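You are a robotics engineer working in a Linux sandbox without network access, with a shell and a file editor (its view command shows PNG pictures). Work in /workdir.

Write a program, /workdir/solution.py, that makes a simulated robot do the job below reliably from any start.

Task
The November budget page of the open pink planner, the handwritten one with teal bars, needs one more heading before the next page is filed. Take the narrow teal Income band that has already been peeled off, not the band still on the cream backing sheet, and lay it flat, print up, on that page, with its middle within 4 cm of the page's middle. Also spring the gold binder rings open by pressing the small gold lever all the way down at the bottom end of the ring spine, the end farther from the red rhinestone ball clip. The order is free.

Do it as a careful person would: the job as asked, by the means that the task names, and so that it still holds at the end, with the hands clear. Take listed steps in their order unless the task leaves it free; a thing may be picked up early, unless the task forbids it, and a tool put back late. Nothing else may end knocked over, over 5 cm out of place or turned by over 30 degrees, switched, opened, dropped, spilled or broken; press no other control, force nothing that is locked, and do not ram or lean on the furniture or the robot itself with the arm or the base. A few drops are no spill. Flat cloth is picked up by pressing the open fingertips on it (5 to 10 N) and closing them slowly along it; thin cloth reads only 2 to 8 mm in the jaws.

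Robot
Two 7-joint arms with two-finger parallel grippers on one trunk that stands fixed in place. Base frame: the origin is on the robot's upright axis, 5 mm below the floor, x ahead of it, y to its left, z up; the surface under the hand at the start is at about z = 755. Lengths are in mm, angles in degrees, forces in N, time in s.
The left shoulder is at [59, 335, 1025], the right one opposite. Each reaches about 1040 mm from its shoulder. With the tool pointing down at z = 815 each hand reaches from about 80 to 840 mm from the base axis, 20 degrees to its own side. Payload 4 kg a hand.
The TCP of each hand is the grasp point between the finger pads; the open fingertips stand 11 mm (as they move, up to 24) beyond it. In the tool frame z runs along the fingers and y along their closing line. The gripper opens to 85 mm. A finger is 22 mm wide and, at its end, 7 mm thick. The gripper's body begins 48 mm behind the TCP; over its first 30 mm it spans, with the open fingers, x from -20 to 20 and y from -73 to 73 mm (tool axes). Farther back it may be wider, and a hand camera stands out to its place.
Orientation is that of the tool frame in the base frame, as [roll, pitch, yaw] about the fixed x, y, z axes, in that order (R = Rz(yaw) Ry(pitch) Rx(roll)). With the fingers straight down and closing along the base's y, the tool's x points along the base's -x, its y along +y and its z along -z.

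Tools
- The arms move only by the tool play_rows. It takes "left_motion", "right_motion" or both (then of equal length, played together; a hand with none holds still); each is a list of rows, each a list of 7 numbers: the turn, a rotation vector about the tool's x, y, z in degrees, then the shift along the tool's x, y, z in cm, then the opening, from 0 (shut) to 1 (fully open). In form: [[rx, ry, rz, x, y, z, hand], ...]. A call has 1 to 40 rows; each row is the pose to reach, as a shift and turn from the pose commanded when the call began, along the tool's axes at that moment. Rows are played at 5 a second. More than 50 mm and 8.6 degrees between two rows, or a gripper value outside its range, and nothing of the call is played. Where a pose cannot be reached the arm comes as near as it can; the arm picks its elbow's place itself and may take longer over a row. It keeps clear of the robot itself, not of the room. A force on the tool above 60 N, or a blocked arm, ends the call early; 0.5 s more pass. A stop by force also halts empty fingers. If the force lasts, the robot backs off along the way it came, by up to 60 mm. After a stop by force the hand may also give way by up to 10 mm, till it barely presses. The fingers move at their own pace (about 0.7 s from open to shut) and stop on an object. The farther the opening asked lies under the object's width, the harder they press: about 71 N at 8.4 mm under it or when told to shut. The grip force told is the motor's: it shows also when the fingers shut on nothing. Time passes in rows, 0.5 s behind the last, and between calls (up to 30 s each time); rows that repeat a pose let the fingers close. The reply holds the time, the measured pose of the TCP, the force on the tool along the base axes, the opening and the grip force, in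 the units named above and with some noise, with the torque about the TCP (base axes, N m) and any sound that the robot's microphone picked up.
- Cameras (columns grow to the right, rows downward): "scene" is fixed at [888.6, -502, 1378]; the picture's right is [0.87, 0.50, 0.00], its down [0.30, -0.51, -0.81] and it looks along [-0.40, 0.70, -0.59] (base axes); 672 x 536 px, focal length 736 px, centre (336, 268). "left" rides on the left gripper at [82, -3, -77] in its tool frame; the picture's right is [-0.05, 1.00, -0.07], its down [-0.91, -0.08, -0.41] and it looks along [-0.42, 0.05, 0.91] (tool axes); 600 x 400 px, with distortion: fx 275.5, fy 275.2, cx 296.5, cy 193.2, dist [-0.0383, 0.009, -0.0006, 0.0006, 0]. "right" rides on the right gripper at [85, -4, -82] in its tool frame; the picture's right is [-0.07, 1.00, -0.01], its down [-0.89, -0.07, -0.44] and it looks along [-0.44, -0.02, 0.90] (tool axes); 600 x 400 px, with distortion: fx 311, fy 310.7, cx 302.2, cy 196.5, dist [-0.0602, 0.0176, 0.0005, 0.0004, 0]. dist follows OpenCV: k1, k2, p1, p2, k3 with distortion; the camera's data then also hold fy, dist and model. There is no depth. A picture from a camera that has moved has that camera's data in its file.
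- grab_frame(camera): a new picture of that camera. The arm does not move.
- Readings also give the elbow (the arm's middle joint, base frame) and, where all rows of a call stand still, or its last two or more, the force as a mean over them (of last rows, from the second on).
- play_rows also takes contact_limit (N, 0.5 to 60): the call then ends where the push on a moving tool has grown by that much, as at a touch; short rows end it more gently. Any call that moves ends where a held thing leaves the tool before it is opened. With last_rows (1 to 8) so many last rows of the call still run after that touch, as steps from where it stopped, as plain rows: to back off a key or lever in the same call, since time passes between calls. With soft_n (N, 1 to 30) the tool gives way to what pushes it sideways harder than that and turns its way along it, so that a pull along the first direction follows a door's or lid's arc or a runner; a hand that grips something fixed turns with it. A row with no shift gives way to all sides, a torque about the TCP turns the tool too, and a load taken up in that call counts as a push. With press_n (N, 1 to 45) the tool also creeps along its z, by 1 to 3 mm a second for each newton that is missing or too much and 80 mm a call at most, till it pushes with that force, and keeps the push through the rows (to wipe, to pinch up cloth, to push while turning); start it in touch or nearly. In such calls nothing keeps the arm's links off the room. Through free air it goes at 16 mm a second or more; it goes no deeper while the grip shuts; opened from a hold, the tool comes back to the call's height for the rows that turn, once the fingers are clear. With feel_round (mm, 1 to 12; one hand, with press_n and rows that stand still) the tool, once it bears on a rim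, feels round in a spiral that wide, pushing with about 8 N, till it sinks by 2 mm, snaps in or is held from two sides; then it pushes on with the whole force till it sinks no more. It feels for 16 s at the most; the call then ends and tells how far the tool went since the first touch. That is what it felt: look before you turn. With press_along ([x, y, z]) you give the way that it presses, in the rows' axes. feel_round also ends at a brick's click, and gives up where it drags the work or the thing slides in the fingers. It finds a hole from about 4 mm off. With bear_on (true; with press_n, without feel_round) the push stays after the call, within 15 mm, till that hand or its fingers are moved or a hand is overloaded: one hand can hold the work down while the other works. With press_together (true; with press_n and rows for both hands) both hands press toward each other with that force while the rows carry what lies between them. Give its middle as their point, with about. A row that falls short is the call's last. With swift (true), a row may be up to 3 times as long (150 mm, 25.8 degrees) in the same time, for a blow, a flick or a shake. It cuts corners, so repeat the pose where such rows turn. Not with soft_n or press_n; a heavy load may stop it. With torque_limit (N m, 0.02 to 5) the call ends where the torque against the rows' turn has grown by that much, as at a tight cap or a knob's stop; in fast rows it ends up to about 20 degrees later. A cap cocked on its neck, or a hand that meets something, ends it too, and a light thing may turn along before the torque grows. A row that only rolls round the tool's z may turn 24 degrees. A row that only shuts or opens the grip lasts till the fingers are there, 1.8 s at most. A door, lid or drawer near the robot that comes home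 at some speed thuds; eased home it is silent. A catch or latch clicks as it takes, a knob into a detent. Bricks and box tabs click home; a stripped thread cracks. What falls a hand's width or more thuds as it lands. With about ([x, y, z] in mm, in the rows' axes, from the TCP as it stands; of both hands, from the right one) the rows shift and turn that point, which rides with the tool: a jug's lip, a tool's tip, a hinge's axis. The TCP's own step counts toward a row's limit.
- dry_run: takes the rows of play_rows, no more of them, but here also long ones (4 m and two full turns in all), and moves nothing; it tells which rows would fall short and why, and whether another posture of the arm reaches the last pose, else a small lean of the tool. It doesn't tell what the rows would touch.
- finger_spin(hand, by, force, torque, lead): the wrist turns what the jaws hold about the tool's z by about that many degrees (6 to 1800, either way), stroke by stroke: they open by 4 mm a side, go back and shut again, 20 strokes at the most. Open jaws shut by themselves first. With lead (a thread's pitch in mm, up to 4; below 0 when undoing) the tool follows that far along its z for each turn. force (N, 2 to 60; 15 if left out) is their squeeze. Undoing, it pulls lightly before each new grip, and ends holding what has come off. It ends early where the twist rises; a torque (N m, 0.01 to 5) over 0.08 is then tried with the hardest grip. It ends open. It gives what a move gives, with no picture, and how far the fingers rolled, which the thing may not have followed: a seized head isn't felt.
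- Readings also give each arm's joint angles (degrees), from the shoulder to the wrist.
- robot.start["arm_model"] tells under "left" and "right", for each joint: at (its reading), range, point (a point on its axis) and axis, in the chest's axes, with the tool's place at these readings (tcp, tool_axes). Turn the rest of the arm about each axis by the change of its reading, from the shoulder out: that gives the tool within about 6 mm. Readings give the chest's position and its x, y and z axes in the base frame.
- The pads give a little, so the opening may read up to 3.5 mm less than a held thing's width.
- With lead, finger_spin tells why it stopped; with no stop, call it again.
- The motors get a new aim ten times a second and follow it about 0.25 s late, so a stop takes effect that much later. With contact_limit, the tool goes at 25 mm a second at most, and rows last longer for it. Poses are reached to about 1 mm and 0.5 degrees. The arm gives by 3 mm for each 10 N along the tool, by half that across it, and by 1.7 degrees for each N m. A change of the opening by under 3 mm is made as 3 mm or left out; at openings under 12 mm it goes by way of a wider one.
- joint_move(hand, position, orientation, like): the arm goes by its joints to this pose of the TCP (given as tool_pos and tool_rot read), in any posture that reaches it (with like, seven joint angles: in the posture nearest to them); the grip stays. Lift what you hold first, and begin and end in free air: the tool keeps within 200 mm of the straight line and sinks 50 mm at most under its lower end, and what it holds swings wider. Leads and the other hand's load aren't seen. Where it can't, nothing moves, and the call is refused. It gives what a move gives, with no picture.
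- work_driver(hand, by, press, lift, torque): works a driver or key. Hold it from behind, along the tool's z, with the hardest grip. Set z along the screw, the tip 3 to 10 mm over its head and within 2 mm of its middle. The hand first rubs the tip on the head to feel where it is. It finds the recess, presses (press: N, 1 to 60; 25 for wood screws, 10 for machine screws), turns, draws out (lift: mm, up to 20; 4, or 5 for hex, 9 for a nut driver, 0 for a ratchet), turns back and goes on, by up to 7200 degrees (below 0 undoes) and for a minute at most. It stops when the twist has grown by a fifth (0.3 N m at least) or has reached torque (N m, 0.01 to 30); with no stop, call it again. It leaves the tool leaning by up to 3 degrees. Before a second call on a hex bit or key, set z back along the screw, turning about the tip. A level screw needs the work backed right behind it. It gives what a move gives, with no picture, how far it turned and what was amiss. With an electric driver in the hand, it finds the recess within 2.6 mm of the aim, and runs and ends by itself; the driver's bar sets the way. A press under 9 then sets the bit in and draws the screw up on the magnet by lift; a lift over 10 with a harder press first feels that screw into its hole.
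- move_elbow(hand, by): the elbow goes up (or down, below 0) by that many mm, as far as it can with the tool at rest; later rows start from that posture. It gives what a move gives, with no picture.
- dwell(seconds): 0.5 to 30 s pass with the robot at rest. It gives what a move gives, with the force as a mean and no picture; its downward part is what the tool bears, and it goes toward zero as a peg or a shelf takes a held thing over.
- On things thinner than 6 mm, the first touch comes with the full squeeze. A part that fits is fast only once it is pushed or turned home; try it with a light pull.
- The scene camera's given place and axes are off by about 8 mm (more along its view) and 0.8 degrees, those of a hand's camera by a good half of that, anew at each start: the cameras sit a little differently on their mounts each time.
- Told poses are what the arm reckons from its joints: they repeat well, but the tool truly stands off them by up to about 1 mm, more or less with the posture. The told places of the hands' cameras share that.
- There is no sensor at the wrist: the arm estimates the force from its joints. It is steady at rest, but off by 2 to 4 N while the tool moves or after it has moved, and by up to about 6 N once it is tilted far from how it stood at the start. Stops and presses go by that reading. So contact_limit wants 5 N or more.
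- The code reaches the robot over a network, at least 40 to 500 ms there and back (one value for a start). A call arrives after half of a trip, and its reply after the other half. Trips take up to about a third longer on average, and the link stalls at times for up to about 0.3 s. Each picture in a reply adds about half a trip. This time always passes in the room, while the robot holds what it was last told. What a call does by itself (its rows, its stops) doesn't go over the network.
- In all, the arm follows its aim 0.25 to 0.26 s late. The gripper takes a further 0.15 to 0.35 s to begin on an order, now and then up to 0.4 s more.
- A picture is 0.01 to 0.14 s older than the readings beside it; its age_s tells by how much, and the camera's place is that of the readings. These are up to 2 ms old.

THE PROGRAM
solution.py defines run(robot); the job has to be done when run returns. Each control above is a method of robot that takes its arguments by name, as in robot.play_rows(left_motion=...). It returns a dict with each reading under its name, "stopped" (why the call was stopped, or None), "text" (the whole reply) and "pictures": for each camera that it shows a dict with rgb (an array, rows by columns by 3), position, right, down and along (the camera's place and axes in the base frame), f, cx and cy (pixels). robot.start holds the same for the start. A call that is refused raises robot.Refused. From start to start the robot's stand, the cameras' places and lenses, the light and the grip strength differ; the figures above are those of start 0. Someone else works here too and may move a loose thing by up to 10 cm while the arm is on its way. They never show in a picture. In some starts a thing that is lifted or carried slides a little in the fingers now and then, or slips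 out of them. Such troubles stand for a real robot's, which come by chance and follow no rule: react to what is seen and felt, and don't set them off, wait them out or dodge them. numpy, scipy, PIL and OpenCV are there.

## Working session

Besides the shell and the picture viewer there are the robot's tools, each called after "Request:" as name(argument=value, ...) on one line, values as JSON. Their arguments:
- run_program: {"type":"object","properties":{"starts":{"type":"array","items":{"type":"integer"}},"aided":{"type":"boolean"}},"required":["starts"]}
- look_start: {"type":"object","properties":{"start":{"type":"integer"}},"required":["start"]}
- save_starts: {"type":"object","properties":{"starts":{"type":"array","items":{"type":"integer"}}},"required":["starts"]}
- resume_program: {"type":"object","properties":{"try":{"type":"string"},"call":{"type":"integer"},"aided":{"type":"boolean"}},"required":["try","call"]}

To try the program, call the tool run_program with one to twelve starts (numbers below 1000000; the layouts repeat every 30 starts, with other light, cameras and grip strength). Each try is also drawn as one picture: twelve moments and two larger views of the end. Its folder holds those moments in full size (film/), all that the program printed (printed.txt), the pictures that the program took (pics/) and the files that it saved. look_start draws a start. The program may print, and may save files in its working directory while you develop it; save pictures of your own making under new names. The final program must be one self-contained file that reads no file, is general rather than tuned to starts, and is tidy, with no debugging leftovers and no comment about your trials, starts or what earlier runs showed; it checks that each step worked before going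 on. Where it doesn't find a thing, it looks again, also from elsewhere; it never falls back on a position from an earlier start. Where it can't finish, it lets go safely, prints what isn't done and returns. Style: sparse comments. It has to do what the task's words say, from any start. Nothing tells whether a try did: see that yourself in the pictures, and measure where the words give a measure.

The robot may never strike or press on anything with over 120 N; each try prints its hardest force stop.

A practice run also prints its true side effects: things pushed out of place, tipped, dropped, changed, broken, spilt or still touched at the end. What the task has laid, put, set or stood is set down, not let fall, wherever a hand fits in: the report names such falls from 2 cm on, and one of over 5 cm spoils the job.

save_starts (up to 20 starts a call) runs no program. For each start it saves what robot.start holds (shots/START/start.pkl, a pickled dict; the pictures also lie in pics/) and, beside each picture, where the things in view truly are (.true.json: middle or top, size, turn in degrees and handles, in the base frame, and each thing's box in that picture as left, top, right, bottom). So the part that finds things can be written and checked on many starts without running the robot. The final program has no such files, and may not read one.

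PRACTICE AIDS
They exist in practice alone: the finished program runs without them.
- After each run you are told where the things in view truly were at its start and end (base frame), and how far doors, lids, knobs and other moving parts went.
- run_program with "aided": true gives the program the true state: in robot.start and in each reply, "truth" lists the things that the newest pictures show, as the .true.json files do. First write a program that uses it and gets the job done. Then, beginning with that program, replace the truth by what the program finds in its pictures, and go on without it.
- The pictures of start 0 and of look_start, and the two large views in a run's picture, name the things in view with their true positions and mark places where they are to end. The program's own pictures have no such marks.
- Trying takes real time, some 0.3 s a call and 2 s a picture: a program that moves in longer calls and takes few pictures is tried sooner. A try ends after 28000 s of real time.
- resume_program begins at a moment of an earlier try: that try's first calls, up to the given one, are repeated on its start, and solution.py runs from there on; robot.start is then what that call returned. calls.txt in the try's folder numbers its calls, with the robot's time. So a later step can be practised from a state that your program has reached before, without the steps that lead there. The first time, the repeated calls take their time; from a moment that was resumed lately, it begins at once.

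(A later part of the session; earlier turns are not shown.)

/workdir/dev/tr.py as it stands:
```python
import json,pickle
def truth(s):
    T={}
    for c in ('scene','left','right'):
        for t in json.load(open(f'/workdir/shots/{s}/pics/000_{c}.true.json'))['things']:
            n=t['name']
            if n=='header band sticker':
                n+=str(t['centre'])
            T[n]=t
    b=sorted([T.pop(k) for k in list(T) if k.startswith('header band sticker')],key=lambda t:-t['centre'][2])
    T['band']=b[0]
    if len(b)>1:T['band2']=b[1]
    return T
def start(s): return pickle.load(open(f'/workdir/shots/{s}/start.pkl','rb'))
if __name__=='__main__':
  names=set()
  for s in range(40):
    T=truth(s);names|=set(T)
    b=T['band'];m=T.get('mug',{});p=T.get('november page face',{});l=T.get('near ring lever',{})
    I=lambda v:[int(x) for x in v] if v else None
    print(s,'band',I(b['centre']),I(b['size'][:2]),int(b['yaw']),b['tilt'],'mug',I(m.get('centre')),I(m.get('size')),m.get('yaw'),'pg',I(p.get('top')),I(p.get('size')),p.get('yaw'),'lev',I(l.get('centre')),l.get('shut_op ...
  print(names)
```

View /workdir/dev/a.png

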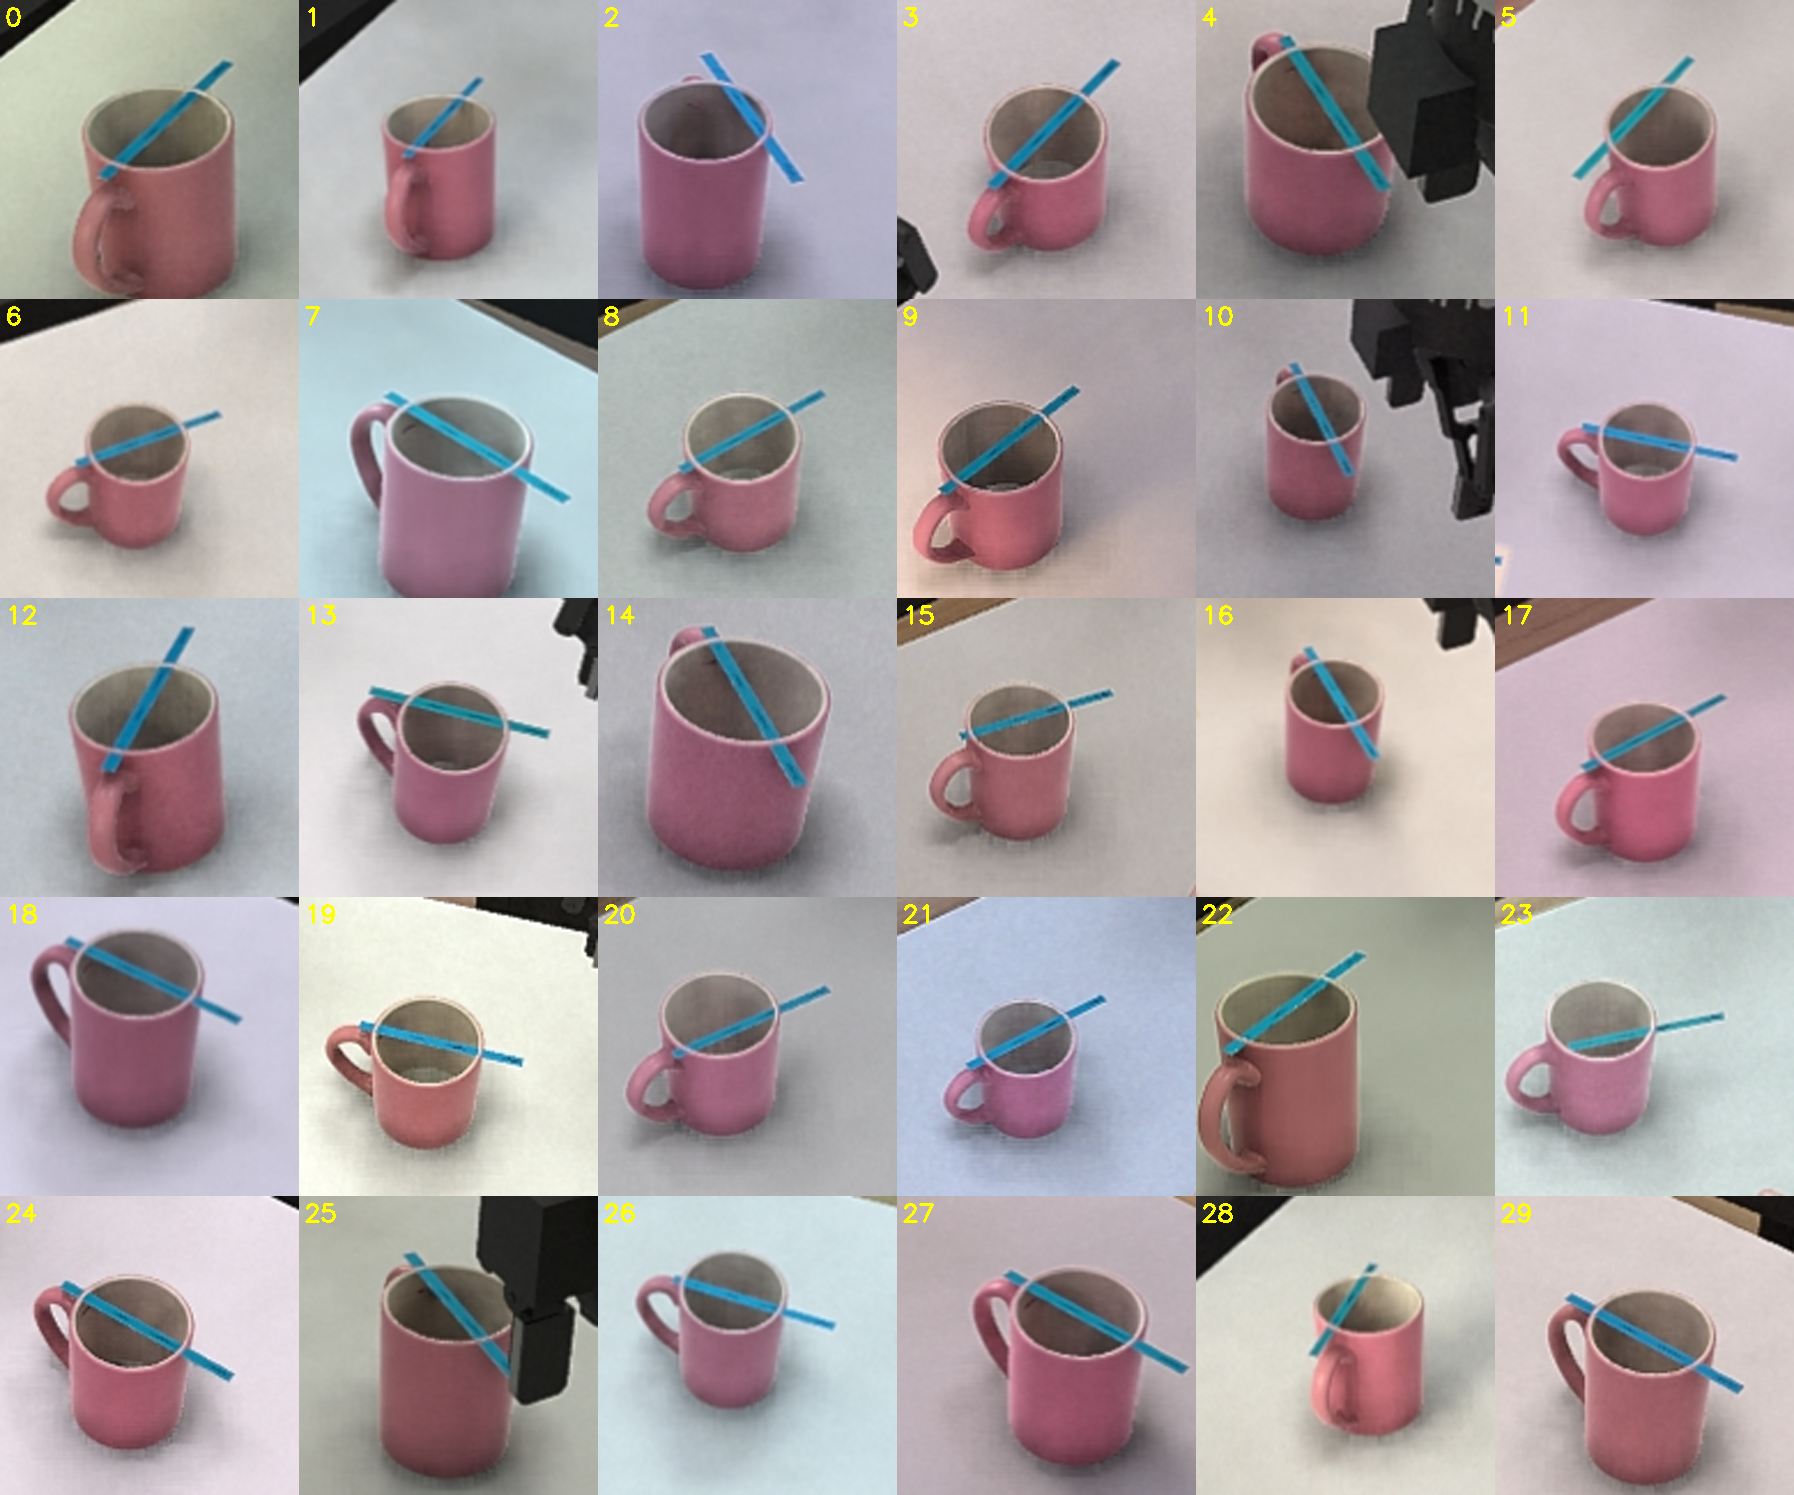

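View /workdir/dev/b.png

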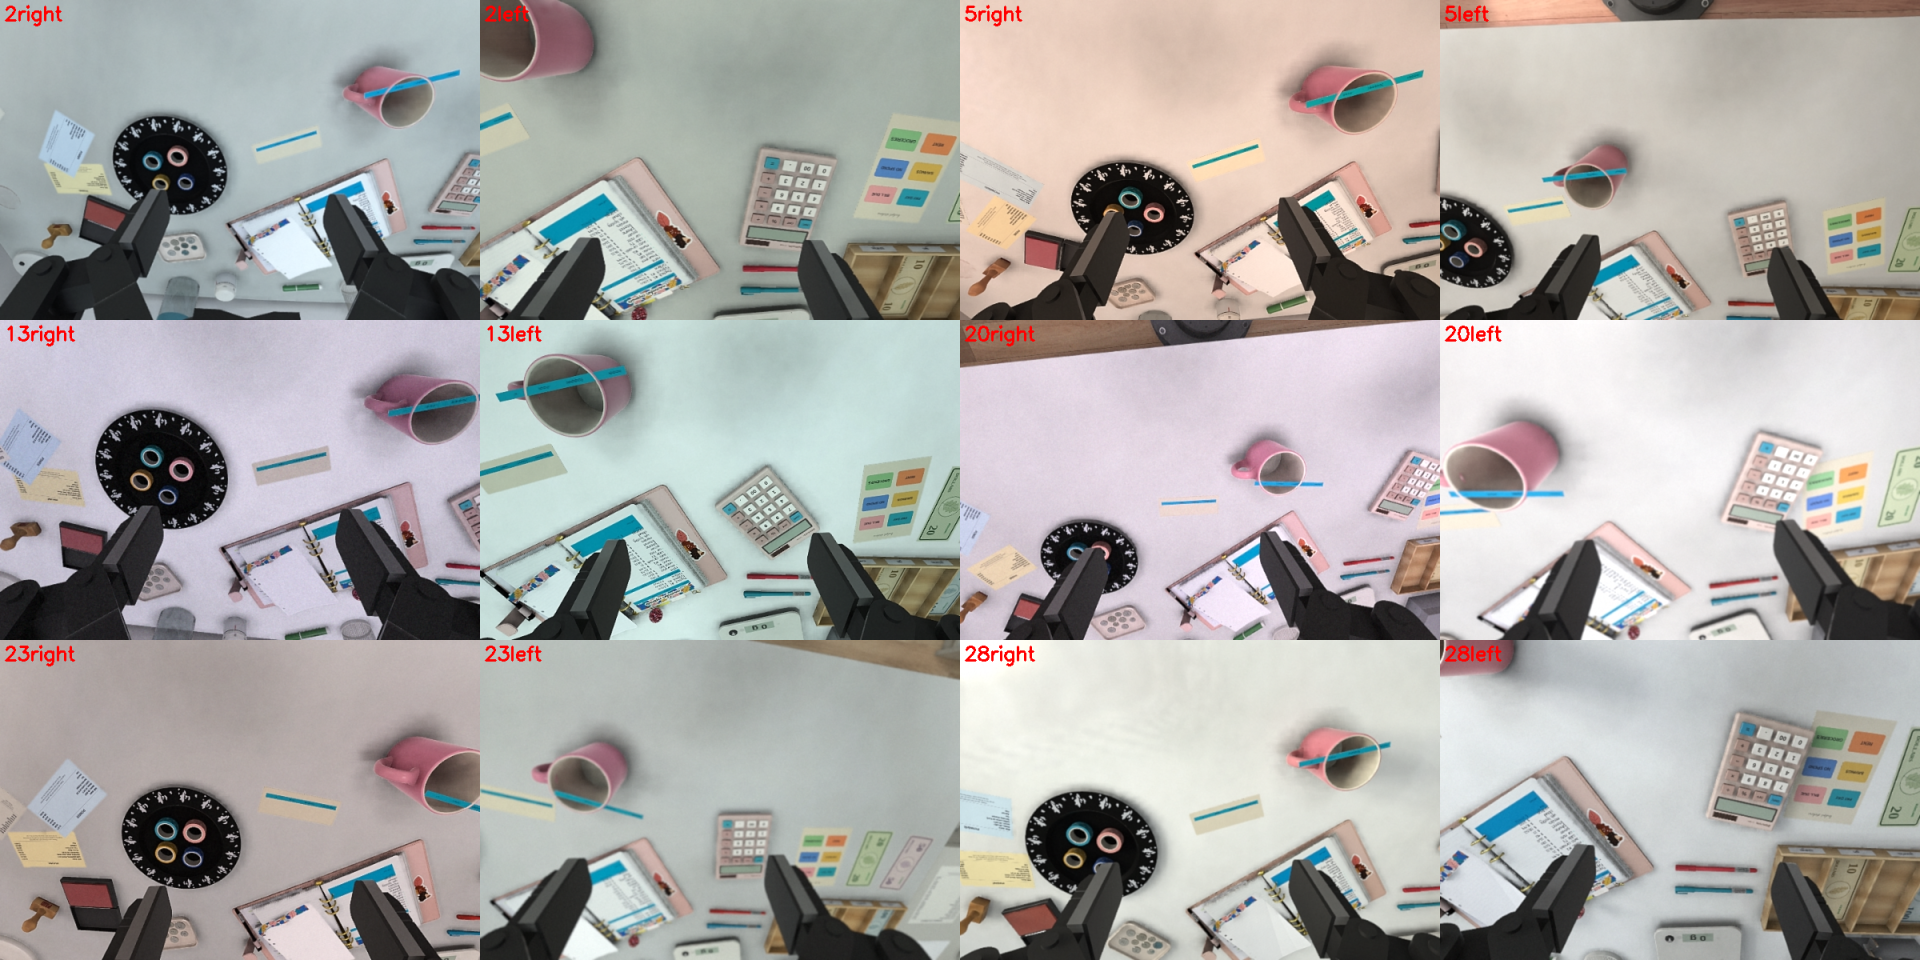

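```bash
cd /workdir; cat > dev/kin.py <<'E'
import sys;sys.path.insert(0,'/workdir/dev')
import numpy as np
from scipy.spatial.transform import Rotation as Ro
from scipy.optimize import least_squares
from tr import *
def fk(m,q,chest=np.array([0,0,1025.])):
    R=np.eye(3);t=np.zeros(3);pts=[]
    for a,p,q0,qi in zip(m['axis'],m['point'],m['at'],q):
        p=np.array(p);pts.append(R@p+t+chest)
        r=Ro.from_rotvec(np.array(a)*np.radians(qi-q0)).as_matrix()
        t=t+R@(p-r@p);R=R@r
    return R@np.array(m['tcp'])+t+chest,R@np.array(m['tool_axes']).T,np.array(pts)
def ik(m,p,R,q0):
    lo,hi=np.array(m['range']).T
    def f(q):
        a,B,_=fk(m,q)
        return np.r_[a-p,300*Ro.from_matrix(R.T@B).as_rotvec(),0.02*(q-q0)[:6]]
    s=least_squares(f,np.clip(q0,lo+3,hi-3),bounds=(lo+2,hi-2))
    return s.x,np.linalg.norm(s.fun[:6])
def frame(yaw,pitch,sgn):
    y,p=np.radians([yaw,pitch])
    z=np.array([np.cos(y)*np.cos(p),np.sin(y)*np.cos(p),-np.sin(p)]);x=sgn*np.array([-np.sin(y),np.cos(y),0])
    return np.c_[x,np.cross(z,x),z]
if __name__=='__main__':
  np.set_printoptions(precision=0,suppress=True,linewidth=200)
  for s in (0,2,4,12,21,23):
    d=start(s);T=truth(s);b=T['band'];y=b['yaw']+90
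    e=np.array(b['centre'])+48*np.array([-np.sin(np.radians(y)),np.cos(np.radians(y)),0])
    for h in ('left','right'):
        m=d['arm_model'][h]
        for pit in (0,20):
            q,r=ik(m,e,frame(y,pit,1),np.array(m['at']))
            P=fk(m,q)[2]
            print(s,h,pit,q,round(r,1),'elbow',P[3],'wrist',P[5])
        pg=T['november page face'];y=pg['yaw']+90
        e2=np.array(pg['top'])+48*np.array([-np.sin(np.radians(y)),np.cos(np.radians(y)),0])
        q,r=ik(m,e2,frame(y,55,1),q);print('    place',q,round(r,1))
        q,r=ik(m,np.array(T['near ring lever']['centre'])+[0,0,20],np.diag([-1.,1,-1]),np.array(m['at']));print('    lever',q,round(r,1))
E
python3 dev/kin.py
```

```text
0 left 0 [ 63.  83. -14. 139. 100. 115.  53.] 0.0 elbow [ 253.  -40. 1077.] wrist [109. 124. 851.]
0 left 20 [ 42.  71. -40. 143. 108. 115.  80.] 15.6 elbow [ 358.   68. 1167.] wrist [131. 103. 952.]
    place [  0.  73. -60.  82. 101.  78. 153.] 0.0
    lever [ 24.  71. -21.  34.  20.  77. 144.] 0.0
0 right 0 [ 84.  74.  16. 125. -45. -91.  67.] 0.0 elbow [ 105.   72. 1142.] wrist [159. -34. 851.]
0 right 20 [ 70.  54.   1. 128. -36. -72.  88.] 0.0 elbow [ 183.  -11. 1271.] wrist [175. -24. 957.]
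    place [ 46.  63.  15.  66. -25.  18. 101.] 0.0
    lever [ 22.  69. -20.  39.  19.  74. 145.] 0.0
2 left 0 [ 68.  75. -24. 117.  84. 112.  78.] 0.0 elbow [ 214.  -46. 1136.] wrist [ 77. -20. 854.]
2 left 20 [ 59.  61. -35. 124.  87. 100.  88.] 0.0 elbow [ 254.   17. 1229.] wrist [ 95. -15. 960.]
    place [ 15.  66. -39.  76.  85.  64. 154.] 0.0
    lever [ 31.  80. -30.  14.  30.  88. 142.] 0.1
2 right 0 [  79.   77.    0.  135.  -53. -110.   65.] 0.0 elbow [ 143.   71. 1122.] wrist [107. -90. 854.]
2 right 20 [ 63.  58. -16. 140. -44. -92.  88.] 0.0 elbow [ 224.  -15. 1250.] wrist [123. -80. 960.]
    place [ 41.  59.  12.  78. -30.  11. 111.] 0.0
    lever [  8.  67. -42.  54.  41.  71. 137.] 0.0
4 left 0 [ 122.  114.   51.  141.  -51.  -25. -173.] 0.0 elbow [-137.    1.  852.] wrist [136. 155. 831.]
4 left 20 [  36.   74.  -34.  143.  -65. -115. -101.] 24.6 elbow [ 389.   95. 1142.] wrist [162. 125. 926.]
    place [ -5.  75. -60.  81. -76. -76. -25.] 0.0
    lever [  46.   84.   90.   50.  -88.   92. -173.] 28.2
4 right 0 [ 66.  74.  -3. 115. -32. -99.  87.] 0.0 elbow [ 230.   37. 1141.] wrist [191.  -1. 831.]
4 right 20 [ 64.  58.  -4. 120. -32. -69.  94.] 0.0 elbow [ 222.  -14. 1250.] wrist [206.  10. 937.]
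    place [ 46.  71.  15.  49. -18.  27.  93.] 0.0
    lever [ 30.  84.   3.   4.  -3.  91. 150.] 5.0
12 left 0 [ 58.  75. -11. 123. 122. 108.  81.] 0.0 elbow [ 278.  -12. 1138.] wrist [180.  43. 844.]
12 left 20 [ 43.  61. -29. 128. 125.  94. 100.] 0.0 elbow [ 333.   85. 1231.] wrist [199.  41. 950.]
    place [ 22.  78. -51.  48.  91.  71. 173.] 5.9
    lever [  40.   84.  100.    4. -100.   87.  144.] 65.0
12 right 0 [  55.   77.    0.  132.  -33. -115.   74.] 0.0 elbow [ 301.    2. 1118.] wrist [ 208. -120.  844.]
12 right 20 [ 32.  62. -27. 137. -26. -94. 105.] 0.0 elbow [ 378. -138. 1223.] wrist [ 225. -112.  950.]
    place [ 27.  60.   4.  72. -13.  13. 101.] 0.0
    lever [  1.  72. -47.  43.  45.  78. 149.] 0.0
21 left 0 [ 51.  74. -12. 120. 118. 107.  83.] 0.0 elbow [ 320.   20. 1141.] wrist [221.  44. 844.]
21 left 20 [ 36.  61. -29. 126. 121.  93. 101.] 0.0 elbow [ 359.  118. 1231.] wrist [239.  45. 950.]
    place [ 14.  79. -52.  45.  91.  74. 173.] 2.6
    lever [  31.   84.  100.    4. -100.   87.  153.] 66.8
21 right 0 [ -5. 111. -66. 122.  31. -88. 173.] 0.0 elbow [ 452. -372.  877.] wrist [ 278. -111.  844.]
21 right 20 [ 22.  62. -30. 127. -10. -78. 116.] 0.0 elbow [ 404. -197. 1228.] wrist [ 294. -100.  950.]
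    place [27. 72. -7. 44.  3. 30. 97.] 0.0
    lever [ 23.  83.  81.   4. -80.  92. 161.] 30.9
23 left 0 [ 55.  74.   6. 131. 143. 107.  71.] 0.0 elbow [ 298.    4. 1143.] wrist [234. 122. 859.]
23 left 20 [ 31.  57. -23. 135. 150.  88. 102.] 0.0 elbow [ 365.  155. 1256.] wrist [252. 116. 965.]
    place [ 21.  78. -51.  49.  91.  70. 173.] 8.2
    lever [  40.   84.  101.    4. -101.   88.  144.] 64.6
23 right 0 [  36.   75.  -18.  127.  -17. -115.  101.] 0.1 elbow [ 393.  -99. 1137.] wrist [246. -99. 859.]
23 right 20 [ 22.  62. -38. 130. -25. -88. 119.] 0.0 elbow [ 407. -199. 1223.] wrist [263. -92. 965.]
    place [27. 60.  4. 72. -8. 13. 95.] 0.0
    lever [ -1.  74. -56.  43.  54.  81. 146.] 0.0
```

Request:
look_start(start=11)

```text
clock: 0.0
left_tool_pos: [493.8, 227.6, 1033.6]
left_tool_rot: [180.0, 0.1, -180.0]
left_contact_force: [0.0, 0.0, 0.0]
left_wrist_torque: [0.0, 0.0, 0.0]
left_grip_width: 85.1
left_grasp_force: 0.0
left_joint angles: [-25.1, 32.8, -64.8, 83.4, 29.7, 82.3, 140.0]
left_elbow: [258.1, 432.9, 1382.1]
right_tool_pos: [525.8, -136.9, 988.2]
right_tool_rot: [-180.0, 0.0, 180.0]
right_contact_force: [0.0, 0.0, 0.0]
right_wrist_torque: [0.0, 0.0, 0.0]
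right_grip_width: 85.1
right_grasp_force: 0.0
right_joint angles: [-0.1, 34.6, -39.6, 77.4, 22.0, 75.7, 140.1]
right_elbow: [296.1, -337.0, 1373.1]
chest position: [0.0, -0.1, 1024.9]
chest axes: [[1.0, 0.0, 0.0], [0.0, 1.0, 0.0], [0.0, 0.0, 1.0]]
pictures: runs/003_start11/pics/000_scene.png, runs/003_start11/pics/000_right.png, runs/003_start11/pics/000_left.png
```

```bash
cd /workdir; cat > dev/lib0.py <<'E'
import numpy as np, cv2, pickle
from scipy.spatial.transform import Rotation as Ro
np.set_printoptions(precision=1,suppress=True,linewidth=200)
UP=np.array([0,0,1.])
def heading(yaw): return np.array([np.cos(np.radians(yaw)),np.sin(np.radians(yaw)),0])
def side_frame(yaw,pitch):
    p=np.radians(pitch);z=heading(yaw)*np.cos(p)-UP*np.sin(p);x=heading(yaw+90)
    return np.c_[x,np.cross(z,x),z]
def down_frame(yaw,pitch=90):
    p=np.radians(pitch);z=heading(yaw)*np.cos(p)-UP*np.sin(p);y=heading(yaw+90)
    return np.c_[np.cross(y,z),y,z]
LOG=[]
class Arm:
    def __init__(s,robot,h):
        s.r=robot;s.h=h;s.take(robot.start);s.grip=min(1,s.width/85)
    def take(s,d):
        s.d=d;h=s.h
        s.p=np.array(d[h+'_tool_pos']);s.R=Ro.from_euler('xyz',d[h+'_tool_rot'],degrees=True).as_matrix()
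        s.f=np.array(d[h+'_contact_force']);s.width=d[h+'_grip_width'];s.q=np.array(d[h+'_joint angles'])
        LOG.append(d)
        return d
    def show(s,t):
        print(t,s.h,'t',s.d['clock'],'p',s.p,'f',s.f,'w',s.width,'q',s.q,s.d['stopped'],list(s.d.get('pictures',{})))
        for k in s.d.get('truth') or []:
            if isinstance(k,dict) and (k['name']=='near ring lever' or k['name']=='header band sticker'):print('     ',{a:b for a,b in k.items() if a in('centre','yaw','tilt','now','foot_top_z','size')})
    def move(s,p=None,R=None,grip=None,step=35,hold=0,**kw):
        p=s.p if p is None else np.array(p,float);R=s.R if R is None else R
        if grip is not None:s.grip=grip
        d=s.R.T@(p-s.p);rv=Ro.from_matrix(s.R.T@R).as_rotvec(degrees=True)
        n=int(max(1,np.ceil(np.linalg.norm(d)/step),np.ceil(np.linalg.norm(rv)/7)))
        rows=[[*(rv*k/n),*(d*k/n/10),s.grip] for k in range(1,n+1)]
        rows+=rows[-1:]*hold
        rows=[[float(x) for x in r] for r in rows]
        return s.take(s.r.play_rows(**{s.h+'_motion':rows},**kw))
    def jmove(s,p,R,like=None):
        kw={} if like is None else {'like':[float(x) for x in like]}
        return s.take(s.r.joint_move(hand=s.h,position=[float(x) for x in p],orientation=Ro.from_matrix(R).as_euler('xyz',degrees=True).tolist(),**kw))
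    def look(s,c=None):
        d=s.r.grab_frame(camera=c or s.h);LOG.append(d);return d
def things(d):
    T={};b=[]
    for t in d['truth']:
        if t['name']=='header band sticker':b.append(t)
        else:T[t['name']]=t
    if b:T['band']=max(b,key=lambda t:t['centre'][2])
    return T
E
cat > dev/e1.py <<'E'
def run(robot):
    try: main(robot)
    finally: pickle.dump(LOG,open('log.pkl','wb'))
def main(robot):
    print(str(robot.start['truth'])[:300])
    T=things(robot.start);L=Arm(robot,'left');A=Arm(robot,'right')
    b=T['band'];y=b['yaw']+90;c=np.array(b['centre']);g=c+50*heading(y+90)+UP*1.5
    f=heading(y)
    L.move(g+[90,90,190],down_frame(-120,75));L.show('L')
    print(L.d['text'])
    A.jmove(g-50*f+UP*90,side_frame(y,15),[70,60,0,125,-36,-75,88]);A.show('pre')
    A.move(g-50*f,side_frame(y,0),grip=0.35);A.show('low')
    d=L.look();print(d['text'],d.keys())
    A.move(g-14*f,step=10);A.show('in');L.look()
    A.move(grip=0,hold=4);A.show('shut');L.look()
    A.move(A.p+UP*50,step=10);A.show('lift');L.look()
    L.move([450,330,1060],down_frame(0))
    pg=T['november page face'];y2=pg['yaw']+90;t=np.array(pg['top'])+50*heading(y2+90)
    R=side_frame(y2,55)
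    A.move(t+UP*130-14*R[:,2],R);A.show('over')
    A.move(t+UP*30-14*R[:,2],R);A.show('near')
    A.move(A.p-UP*30,step=2,contact_limit=5);A.show('touch');print(A.d['text'])
    A.move(A.p+UP*4);A.show('off')
    A.move(grip=0.2,hold=5);A.show('open')
    A.move(A.p-heading(y2)*25,step=4);A.show('back')
    A.move(A.p+UP*100);A.show('up')
    lv=T['near ring lever'];h=np.array(lv['handles'][0])
    R=down_frame(y2,70)
    A.move(h+UP*130-heading(y2)*30,R,grip=1);A.show('lever view')
    A.move(h+UP*50-heading(y2)*10,R,grip=1);A.show('lever view2')
    A.move(grip=0,hold=4);A.show('shut')
E
cat dev/lib0.py dev/e1.py > solution.py
```

```text
(no output)
```

Request:
run_program(starts=[0], aided=true)

```text
start 0: the program ran to its end; ended at 46 s after 21 calls; force stops 0; side effects: header band was dropped, not set down; ring lever was not taken as far as it goes; picture: runs/004_start0/film.png
truly, at the start (base frame, mm): header band sticker middle [420.0, 87.0, 851.0], turned -88.0 degrees; november page face top [717.0, 118.0, 770.0], turned -57.0 degrees; near ring lever middle [670.0, -11.0, 766.0], turned to 0.0 degrees (shut 0.0, open 27.0); header band sticker middle [516.0, -80.0, 755.0], turned -84.0 degrees; equals key middle [552.0, 348.0, 770.0], slid to -0.0 (shut 0.0, open 2.0); header backing sheet middle [526.0, -79.0, 755.0], turned -84.0 degrees; mug middle [421.0, 59.0, 803.0], turned -88.0 degrees; point key middle [543.0, 370.0, 770.0], slid to -0.0 (shut 0.0, open 2.0); plus key middle [572.0, 356.0, 770.0], slid to -0.0 (shut 0.0, open 2.0); three key middle [563.0, 378.0, 770.0], slid to -0.0 (shut 0.0, open 2.0); double zero key middle [535.0, 392.0, 770.0], slid to -0.0 (shut 0.0, open 2.0); minus key middle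 [592.0, 364.0, 770.0], slid to -0.0 (shut 0.0, open 2.0); two key middle [554.0, 400.0, 770.0], slid to -0.0 (shut 0.0, open 2.0); six key middle [583.0, 386.0, 770.0], slid to -0.0 (shut 0.0, open 2.0); zero key middle [526.0, 413.0, 770.0], slid to -0.0 (shut 0.0, open 2.0); times key middle [612.0, 372.0, 770.0], slid to -0.0 (shut 0.0, open 2.0)
truly, at the end (base frame, mm): header band sticker middle [664.0, 122.0, 770.0], turned -73.0 degrees; november page face top [717.0, 118.0, 770.0], turned -57.0 degrees; near ring lever middle [670.0, -11.0, 766.0], turned to 0.0 degrees (shut 0.0, open 27.0); leaf sticker strip middle [742.0, -36.0, 771.0], turned -47.0 degrees; leaf strip first bend middle [759.0, -55.0, 774.0], turned to 14.9 degrees (shut -100.0, open 150.0); leaf strip second bend middle [772.0, -68.0, 776.0], turned to -15.3 degrees (shut -100.0, open 150.0); head bend of the punched page middle [771.0, -65.0, 771.0], turned to -2.5 degrees (shut -120.0, open 120.0); ring halves middle [766.0, 42.0, 773.0], turned to 0.0 degrees (shut 0.0, open 30.0); binder rings middle [757.0, 56.0, 773.0], turned to 0.0 degrees (shut 0.0, open 30.0); november budget page middle [740.0, 79.0, 770.0], turned to -0.4 degrees (shut 0.0, open 180.0); october budget page middle [740.0, 79.0, 770.0], turned to -0.3 degrees (shut 0.0, open 180.0); lined page middle [782.0, 16.0, 770.0], turned to -0.4 degrees (shut 0.0, open 180.0); planner spine middle [761.0, 52.0, 758.0], turned to -0.0 degrees (shut 0.0, open 90.0); leaf strip third bend middle [784.0, -81.0, 773.0], turned to -13.9 degrees (shut -100.0, open 150.0); blank pages middle [803.0, -16.0, 766.0], turned to -0.3 degrees (shut 0.0, open 178.0); filed pages middle [715.0, 121.0, 764.0], turned to -0.2 degrees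 (shut 0.0, open 178.0)
truly, parts that move: near ring lever turns from 0 (shut) to 27 (open) degrees: 0 at the start, 0 to 0 on the way, 0 at the end; equals key slides from 0 (shut) to 2 (open) mm: -0 at the start, -0 to -0 on the way, -0 at the end; point key slides from 0 (shut) to 2 (open) mm: -0 at the start, -0 to -0 on the way, -0 at the end; plus key slides from 0 (shut) to 2 (open) mm: -0 at the start, -0 to -0 on the way, -0 at the end; three key slides from 0 (shut) to 2 (open) mm: -0 at the start, -0 to -0 on the way, -0 at the end; double zero key slides from 0 (shut) to 2 (open) mm: -0 at the start, -0 to -0 on the way, -0 at the end; minus key slides from 0 (shut) to 2 (open) mm: -0 at the start, -0 to -0 on the way, -0 at the end; two key slides from 0 (shut) to 2 (open) mm: -0 at the start, -0 to -0 on the way, -0 at the end
4]
right_grip_width: 0.0
right_grasp_force: 61.1
right_joint angles: [39.9, 48.1, -13.5, 88.6, -83.1, -25.7, 166.0]
right_elbow: [302.7, -134.1, 1306.9]
right joints allow a turn about the tool's z of: [360.0, -10.0]
chest position: [-0.1, 0.1, 1025.0]
chest axes: [[1.0, 0.0, 0.0], [0.0, 1.0, 0.0], [0.0, 0.0, 1.0]]
off right t 31.1 p [622.2 151.2 881.3] f [-0.1 -0.3  0.8] w 0.0 q [ 39.8  47.7 -13.6  88.5 -84.2 -25.7 167.2] None []
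      {'centre': [656.0, 111.0, 872.0], 'size': [124.0, 8.0, 0.0], 'yaw': -61.0, 'tilt': 43, 'foot_top_z': [869.0, 875.0]}
      {'centre': [670.0, -11.0, 766.0], 'now': 0.0}
open right t 33.4 p [622.2 151.1 881.2] f [1.3 1.  1.1] w 16.8 q [ 39.5  47.6 -13.6  88.7 -83.6 -25.2 167. ] None []
      {'centre': [664.0, 122.0, 770.0], 'size': [124.0, 8.0, 0.0], 'yaw': -73.0, 'tilt': 0, 'foot_top_z': [769.0, 771.0]}
      {'centre': [670.0, -11.0, 766.0], 'now': 0.0}
back right t 35.4 p [601.3 137.5 881.1] f [1.6 1.  0.5] w 16.8 q [ 39.1  45.6 -14.9  94.  -77.4 -26.7 159.9] None []
      {'centre': [664.0, 122.0, 770.0], 'size': [124.0, 8.0, 0.0], 'yaw': -73.0, 'tilt': 0, 'foot_top_z': [769.0, 771.0]}
      {'centre': [670.0, -11.0, 766.0], 'now': 0.0}
up right t 38.8 p [601.2 137.4 981.3] f [ 0.9  1.1 -0.6] w 16.8 q [ 79.3  43.9  54.1  90.3 -54.2  19.7 113.7] None []
      {'centre': [664.0, 122.0, 770.0], 'size': [124.0, 8.0, 0.0], 'yaw': -73.0, 'tilt': 0, 'foot_top_z': [769.0, 771.0]}
      {'centre': [670.0, -11.0, 766.0], 'now': 0.0}
lever view right t 42.2 p [644.7 -27.8 897.2] f [ 1.5  0.8 -0.6] w 85.2 q [ 16.3  42.8 -18.1  77.7  15.9  41.4 175.3] None []
      {'centre': [664.0, 122.0, 770.0], 'size': [124.0, 8.0, 0.0], 'yaw': -73.0, 'tilt': 0, 'foot_top_z': [769.0, 771.0]}
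      {'centre': [670.0, -11.0, 766.0], 'now': 0.0}
      {'centre': [516.0, -80.0, 755.0], 'size': [124.0, 8.0, 0.0], 'yaw': -84.0, 'tilt': 0, 'foot_top_z': [755.0, 755.0]}
lever view2 right t 43.5 p [660.3 -17.  816.7] f [ 1.2 -0.5  0.4] w 85.2 q [ 12.5  53.2 -27.2  76.6  33.   37.1 163.3] None []
      {'centre': [664.0, 122.0, 770.0], 'size': [124.0, 8.0, 0.0], 'yaw': -73.0, 'tilt': 0, 'foot_top_z': [769.0, 771.0]}
      {'centre': [670.0, -11.0, 766.0], 'now': 0.0}
shut right t 46.3 p [660.  -18.4 816.5] f [-0.7  0.3  0.8] w 0.0 q [ 12.1  53.2 -27.4  76.7  32.8  37.  163.6] None []
      {'centre': [664.0, 122.0, 770.0], 'size': [124.0, 8.0, 0.0], 'yaw': -73.0, 'tilt': 0, 'foot_top_z': [769.0, 771.0]}
      {'centre': [670.0, -11.0, 766.0], 'now': 0.0}
```

```bash
cd /workdir; r=runs/004_start0; head -c 6000 $r/printed.txt; ls $r $r/pics $r/film; cat $r/calls.txt | cut -c1-200
```

```text
[{'name': 'header band sticker', 'centre': [420.0, 87.0, 851.0], 'size': [124.0, 8.0, 0.0], 'yaw': -88.0, 'tilt': 0, 'foot_top_z': [850.0, 851.0]}, {'name': 'november page face', 'top': [717.0, 118.0, 770.0], 'size': [132.0, 200.0], 'yaw': -57.0}, {'name': 'near ring lever', 'centre': [670.0, -11.0,
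L left t 3.0 p [ 498.   232.  1051.1] f [-2.6  1.4  0.8] w 85.2 q [ -26.    71.3 -125.9   82.4   67.9  117.3  175.3] None []
      {'centre': [420.0, 87.0, 851.0], 'size': [124.0, 8.0, 0.0], 'yaw': -88.0, 'tilt': 0, 'foot_top_z': [850.0, 851.0]}
      {'centre': [670.0, -11.0, 766.0], 'now': 0.0}
      {'centre': [516.0, -80.0, 755.0], 'size': [124.0, 8.0, 0.0], 'yaw': -84.0, 'tilt': 0, 'foot_top_z': [755.0, 755.0]}
clock: 3.0
left_tool_pos: [498.0, 232.0, 1051.1]
left_tool_rot: [-175.6, 8.8, 114.3]
left_contact_force: [-2.6, 1.4, 0.8]
left_wrist_torque: [-0.21, -0.24, 0.26]
left_grip_width: 85.2
left_grasp_force: 0.0
left_joint angles: [-26.0, 71.3, -125.9, 82.4, 67.9, 117.3, 175.3]
left_elbow: [410.2, 518.1, 1164.1]
left hand out of reach, approached as far as the arm can: row 11 (row 11: joint 6, 7 at its end (1 is at the shoulder); short by 3.0 mm and 7.0 degrees)
right_tool_pos: [445.9, -110.4, 1064.3]
right_tool_rot: [-180.0, 0.0, 180.0]
right_contact_force: [-0.5, 0.6, 0.1]
right_wrist_torque: [-0.06, -0.05, -0.01]
right_grip_width: 85.2
right_grasp_force: 0.1
right_joint angles: [9.0, 21.4, -30.5, 79.8, 10.8, 81.7, 140.7]
right_elbow: [210.0, -312.9, 1417.8]
left joints allow a turn about the tool's z of: [0.0, -360.0]
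chest position: [-0.1, 0.1, 1025.0]
chest axes: [[1.0, 0.0, 0.0], [0.0, 1.0, 0.0], [0.0, 0.0, 1.0]]
pre right t 12.7 p [368.6 135.4 942.7] f [-0.4 -0.9  2.5] w 85.2 q [ 71.2  52.3 -26.8 104.6 -84.1 -93.4 117.6] None []
      {'centre': [420.0, 87.0, 851.0], 'size': [124.0, 8.0, 0.0], 'yaw': -88.0, 'tilt': 0, 'foot_top_z': [850.0, 851.0]}
      {'centre': [670.0, -11.0, 766.0], 'now': 0.0}
      {'centre': [516.0, -80.0, 755.0], 'size': [124.0, 8.0, 0.0], 'yaw': -84.0, 'tilt': 0, 'foot_top_z': [755.0, 755.0]}
low right t 13.9 p [368.6 135.1 852.3] f [-2.2 -1.1  3.5] w 30.4 q [  81.9   72.6  -11.8   98.   -81.6 -100.4  101.1] None []
      {'centre': [420.0, 87.0, 851.0], 'size': [124.0, 8.0, 0.0], 'yaw': -88.0, 'tilt': 0, 'foot_top_z': [850.0, 851.0]}
      {'centre': [670.0, -11.0, 766.0], 'now': 0.0}
      {'centre': [516.0, -80.0, 755.0], 'size': [124.0, 8.0, 0.0], 'yaw': -84.0, 'tilt': 0, 'foot_top_z': [755.0, 755.0]}
taken dict_keys(['stopped', 'text', 'taken', 'truth', 'pictures'])
in right t 15.6 p [404.5 136.2 852.5] f [-1.2  1.1  4.7] w 30.4 q [ 78.9  72.2  -9.8  97.7 -78.3 -97.5 102. ] None []
      {'centre': [420.0, 87.0, 851.0], 'size': [124.0, 8.0, 0.0], 'yaw': -88.0, 'tilt': 0, 'foot_top_z': [850.0, 851.0]}
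      {'centre': [670.0, -11.0, 766.0], 'now': 0.0}
      {'centre': [516.0, -80.0, 755.0], 'size': [124.0, 8.0, 0.0], 'yaw': -84.0, 'tilt': 0, 'foot_top_z': [755.0, 755.0]}
shut right t 18.2 p [404.  136.3 852.5] f [-1.3  1.1  4.4] w 0.0 q [ 78.9  72.1  -9.8  97.7 -78.4 -97.5 102. ] None []
      {'centre': [420.0, 87.0, 853.0], 'size': [124.0, 8.0, 0.0], 'yaw': -88.0, 'tilt': 0, 'foot_top_z': [852.0, 853.0]}
      {'centre': [670.0, -11.0, 766.0], 'now': 0.0}
      {'centre': [516.0, -80.0, 755.0], 'size': [124.0, 8.0, 0.0], 'yaw': -84.0, 'tilt': 0, 'foot_top_z': [755.0, 755.0]}
lift right t 20.3 p [403.5 135.8 902.2] f [-0.2  0.6  2.4] w 0.0 q [ 78.8  65.4 -10.1 101.1 -79.1 -96.9 105.3] None []
      {'centre': [419.0, 86.0, 902.0], 'size': [124.0, 8.0, 0.0], 'yaw': -88.0, 'tilt': 0, 'foot_top_z': [902.0, 903.0]}
      {'centre': [670.0, -11.0, 766.0], 'now': 0.0}
      {'centre': [516.0, -80.0, 755.0], 'size': [124.0, 8.0, 0.0], 'yaw': -84.0, 'tilt': 0, 'foot_top_z': [755.0, 755.0]}
over right t 25.8 p [620.7 151.3 909.9] f [-0.9  1.9  0.3] w 0.0 q [ 38.7  45.1 -15.6  87.7 -91.3 -26.7 175.3] None []
      {'centre': [654.0, 111.0, 901.0], 'size': [124.0, 8.0, 0.0], 'yaw': -61.0, 'tilt': 43, 'foot_top_z': [898.0, 904.0]}
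      {'centre': [670.0, -11.0, 766.0], 'now': 0.0}
near right t 26.6 p [622.  150.9 906.8] f [-1.6  1.2  1.9] w 0.0 q [ 38.7  45.4 -15.3  87.7 -90.7 -26.5 174.6] None []
      {'centre': [656.0, 111.0, 898.0], 'size': [124.0, 8.0, 0.0], 'yaw': -61.0, 'tilt': 43, 'foot_top_z': [895.0, 901.0]}
      {'centre': [670.0, -11.0, 766.0], 'now': 0.0}
touch right t 30.3 p [622.1 151.4 876.7] f [0.4 0.8 2.6] w 0.0 q [ 39.9  48.1 -13.5  88.6 -83.1 -25.7 166. ] None []
      {'centre': [656.0, 111.0, 868.0], 'size': [124.0, 8.0, 0.0], 'yaw': -61.0, 'tilt': 43, 'foot_top_z': [864.0, 871.0]}
      {'centre': [670.0, -11.0, 766.0], 'now': 0.0}
clock: 30.3
left_tool_pos: [450.0, 329.1, 1059.8]
left_tool_rot: [179.7, 0.0, 180.0]
left_contact_force: [-1.6, 0.2, 0.0]
left_wrist_torque: [-0.21, -0.17, -0.03]
left_grip_width: 85.2
left_grasp_force: 0.0
left_joint angles: [-47.6, 49.2, -104.3, 89.6, 48.5, 101.3, 128.5]
left_elbow: [262.0, 571.1, 1304.0]
right_tool_pos: [622.1, 151.4, 876.7]
right_tool_rot: [132.6, 2.8, 116.0]
right_contact_force: [0.4, 0.8, 2.6]
right_wrist_torque: [-0.13, 0.19, 0.04]
right_grip_width: 0.0
right_grasp_force: 61.1
right_joint angles: [39.9, 48.1, -13.5, 88.6, -83.1, -25.7, 166.0]
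right_elbow: [302.7, -134.1, 1306.9]
right joints allow a turn about the tool's z of: [360.0, -10.0]
chest position: [-0.1, 0.1, 1025.0]
chest axes: [[1.0, 0.0, 0.0], [0.0, 1.0, 0.0], [0.0, 0.0, 1.0]]
off right t 31.1 p [622.2 151.2 881.3] f [-0.1 -0.3  0.8] w 0.0 q [ 39.8  47.7 -13.6  88.5 -84.2 -25.7 167.2] None []
      {'centre': [656.0, 111.0, 872.0], 'size': [124.0, 8.0, 0.0], 'yaw': -61.0, 'tilt': 43, 'foot_top_z': [869.0, 875.0]}
      {'centre': [670.0, -11.0, 766.0], 'now': 0.0}
open right t 33.4 p [622.2 151.1 881.2] f [1.3 1.  1.1] w 16.8 q [ 39.5  47.6 -13.6  88.7 -83.6 -25.2 167. ] None []
      {'centre': [664.0, 122.0, 770.0], 'size': [124.0, 8.0, 0.0], 'yaw': -73.0, 'tilt': 0, 'foot_top_z': [769.0, 771.0]}
      {'centre': [670.0runs/004_start0:
calls.txt
film
film.png
log.pkl
pics
printed.txt
solution.py

runs/004_start0/film:
00_0s.png
01_13s.png
02_13s.png
03_18s.png
04_26s.png
05_26s.png
06_31s.png
07_31s.png
08_39s.png
09_46s.png
10_46s.png
11_46s.png

runs/004_start0/pics:
000_left.json
000_left.png
000_right.json
000_right.png
000_scene.json
000_scene.png
005_left.json
005_left.png
007_left.json
007_left.png
010_left.json
010_left.png
012_left.json
012_left.png
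1 3.0 s play_rows
2 12.7 s joint_move
3 13.9 s play_rows
4 14.0 s grab_frame
5 15.6 s play_rows
6 15.7 s grab_frame
7 18.2 s play_rows
8 18.4 s grab_frame
9 20.3 s play_rows
10 20.4 s grab_frame
11 23.2 s play_rows
12 25.8 s play_rows
13 26.6 s play_rows
14 30.3 s play_rows
15 31.1 s play_rows
16 33.4 s play_rows
17 35.4 s play_rows
18 38.8 s play_rows
19 42.2 s play_rows
20 43.5 s play_rows
21 46.3 s play_rows
```

View /workdir/runs/004_start0/film.png

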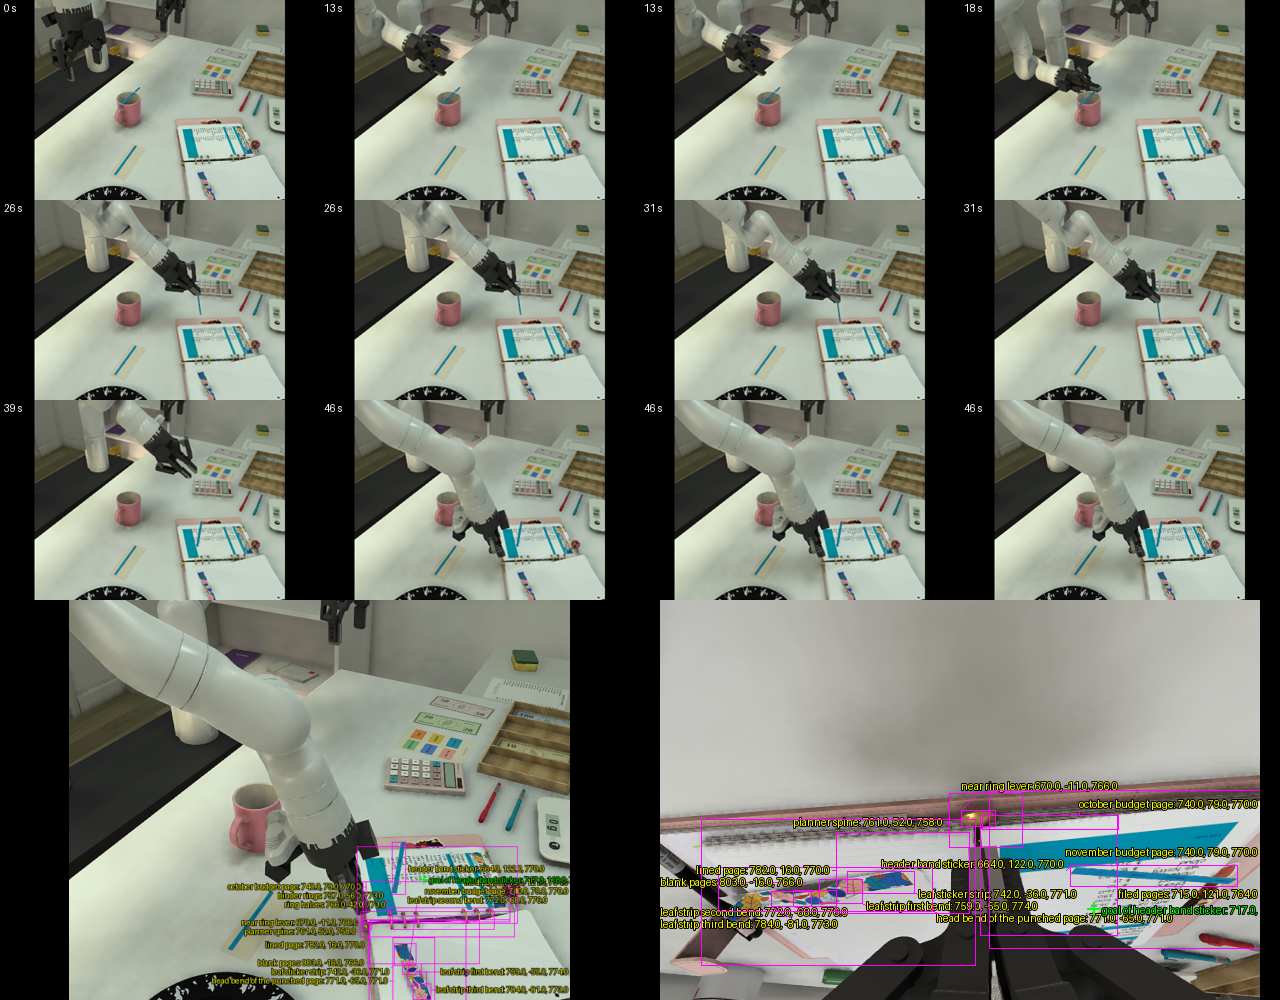

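```bash
cd /workdir; cat >> dev/lib0.py <<'E'
def cam_in_tool(robot,h):
    d=robot.start;p=d['pictures'][h];R=Ro.from_euler('xyz',d[h+'_tool_rot'],degrees=True).as_matrix()
    return R.T@(p['position']-d[h+'_tool_pos']),R.T@np.c_[p['right'],p['down'],p['along']]
def view(A,X,yaw,pitch,dist,u=0,v=-0.15):
    t,C=cam_in_tool(A.r,A.h);R=down_frame(yaw,pitch);ray=C@np.array([u,v,1]);ray/=np.linalg.norm(ray)
    A.move(np.array(X)-R@(t+dist*ray),R);print('view',A.h,yaw,pitch,A.p,A.q,[l for l in A.d['text'].split('\n') if 'reach' in l]);return A.look()
E
cat > dev/e2.py <<'E'
def run(robot):
    try: main(robot)
    finally: pickle.dump(LOG,open('log.pkl','wb'))
def main(robot):
    T=things(robot.start);L=Arm(robot,'left');A=Arm(robot,'right')
    b=T['band'];y=b['yaw']+90;c=np.array(b['centre']);g=c+50*heading(y+90)+UP*1.5
    f=heading(y)
    L.move([450,380,1080],down_frame(0))
    A.jmove(g-50*f+UP*90,side_frame(y,15),[70,55,0,120,130,80,-90]);A.show('pre')
    A.move(g-50*f,side_frame(y,0),grip=0.35);A.show('low')
    A.look()
    A.move(g-14*f,step=10);A.show('in');A.look()
    A.move(grip=0,hold=4);A.show('shut')
    A.move(A.p+UP*50,step=10);A.show('lift');A.look()
    pg=T['november page face'];y2=pg['yaw']+90;t=np.array(pg['top'])+50*heading(y2+90)
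    R=side_frame(y2,50)
    A.move(t+UP*130-14*R[:,2],R);A.show('over')
    A.move(t+UP*30-14*R[:,2],R);A.show('near')
    A.move(A.p-UP*30,step=2,contact_limit=5);A.show('touch');print(A.d['text']);A.look()
    A.move(A.p+UP*4);A.show('off')
    A.move(grip=0.15,hold=5);A.show('open');A.look()
    A.move(A.p-heading(y2)*25,step=4);A.show('back')
    A.move(A.p+UP*100);A.show('up')
    lv=T['near ring lever'];h=np.array(lv['handles'][0])
    view(A,pg['top'],0,75,260)
    view(A,h,10,75,150)
    view(A,h,-57,80,150)
    view(A,h,10,55,150)
E
cat dev/lib0.py dev/e2.py > solution.py
```

```text
(no output)
```

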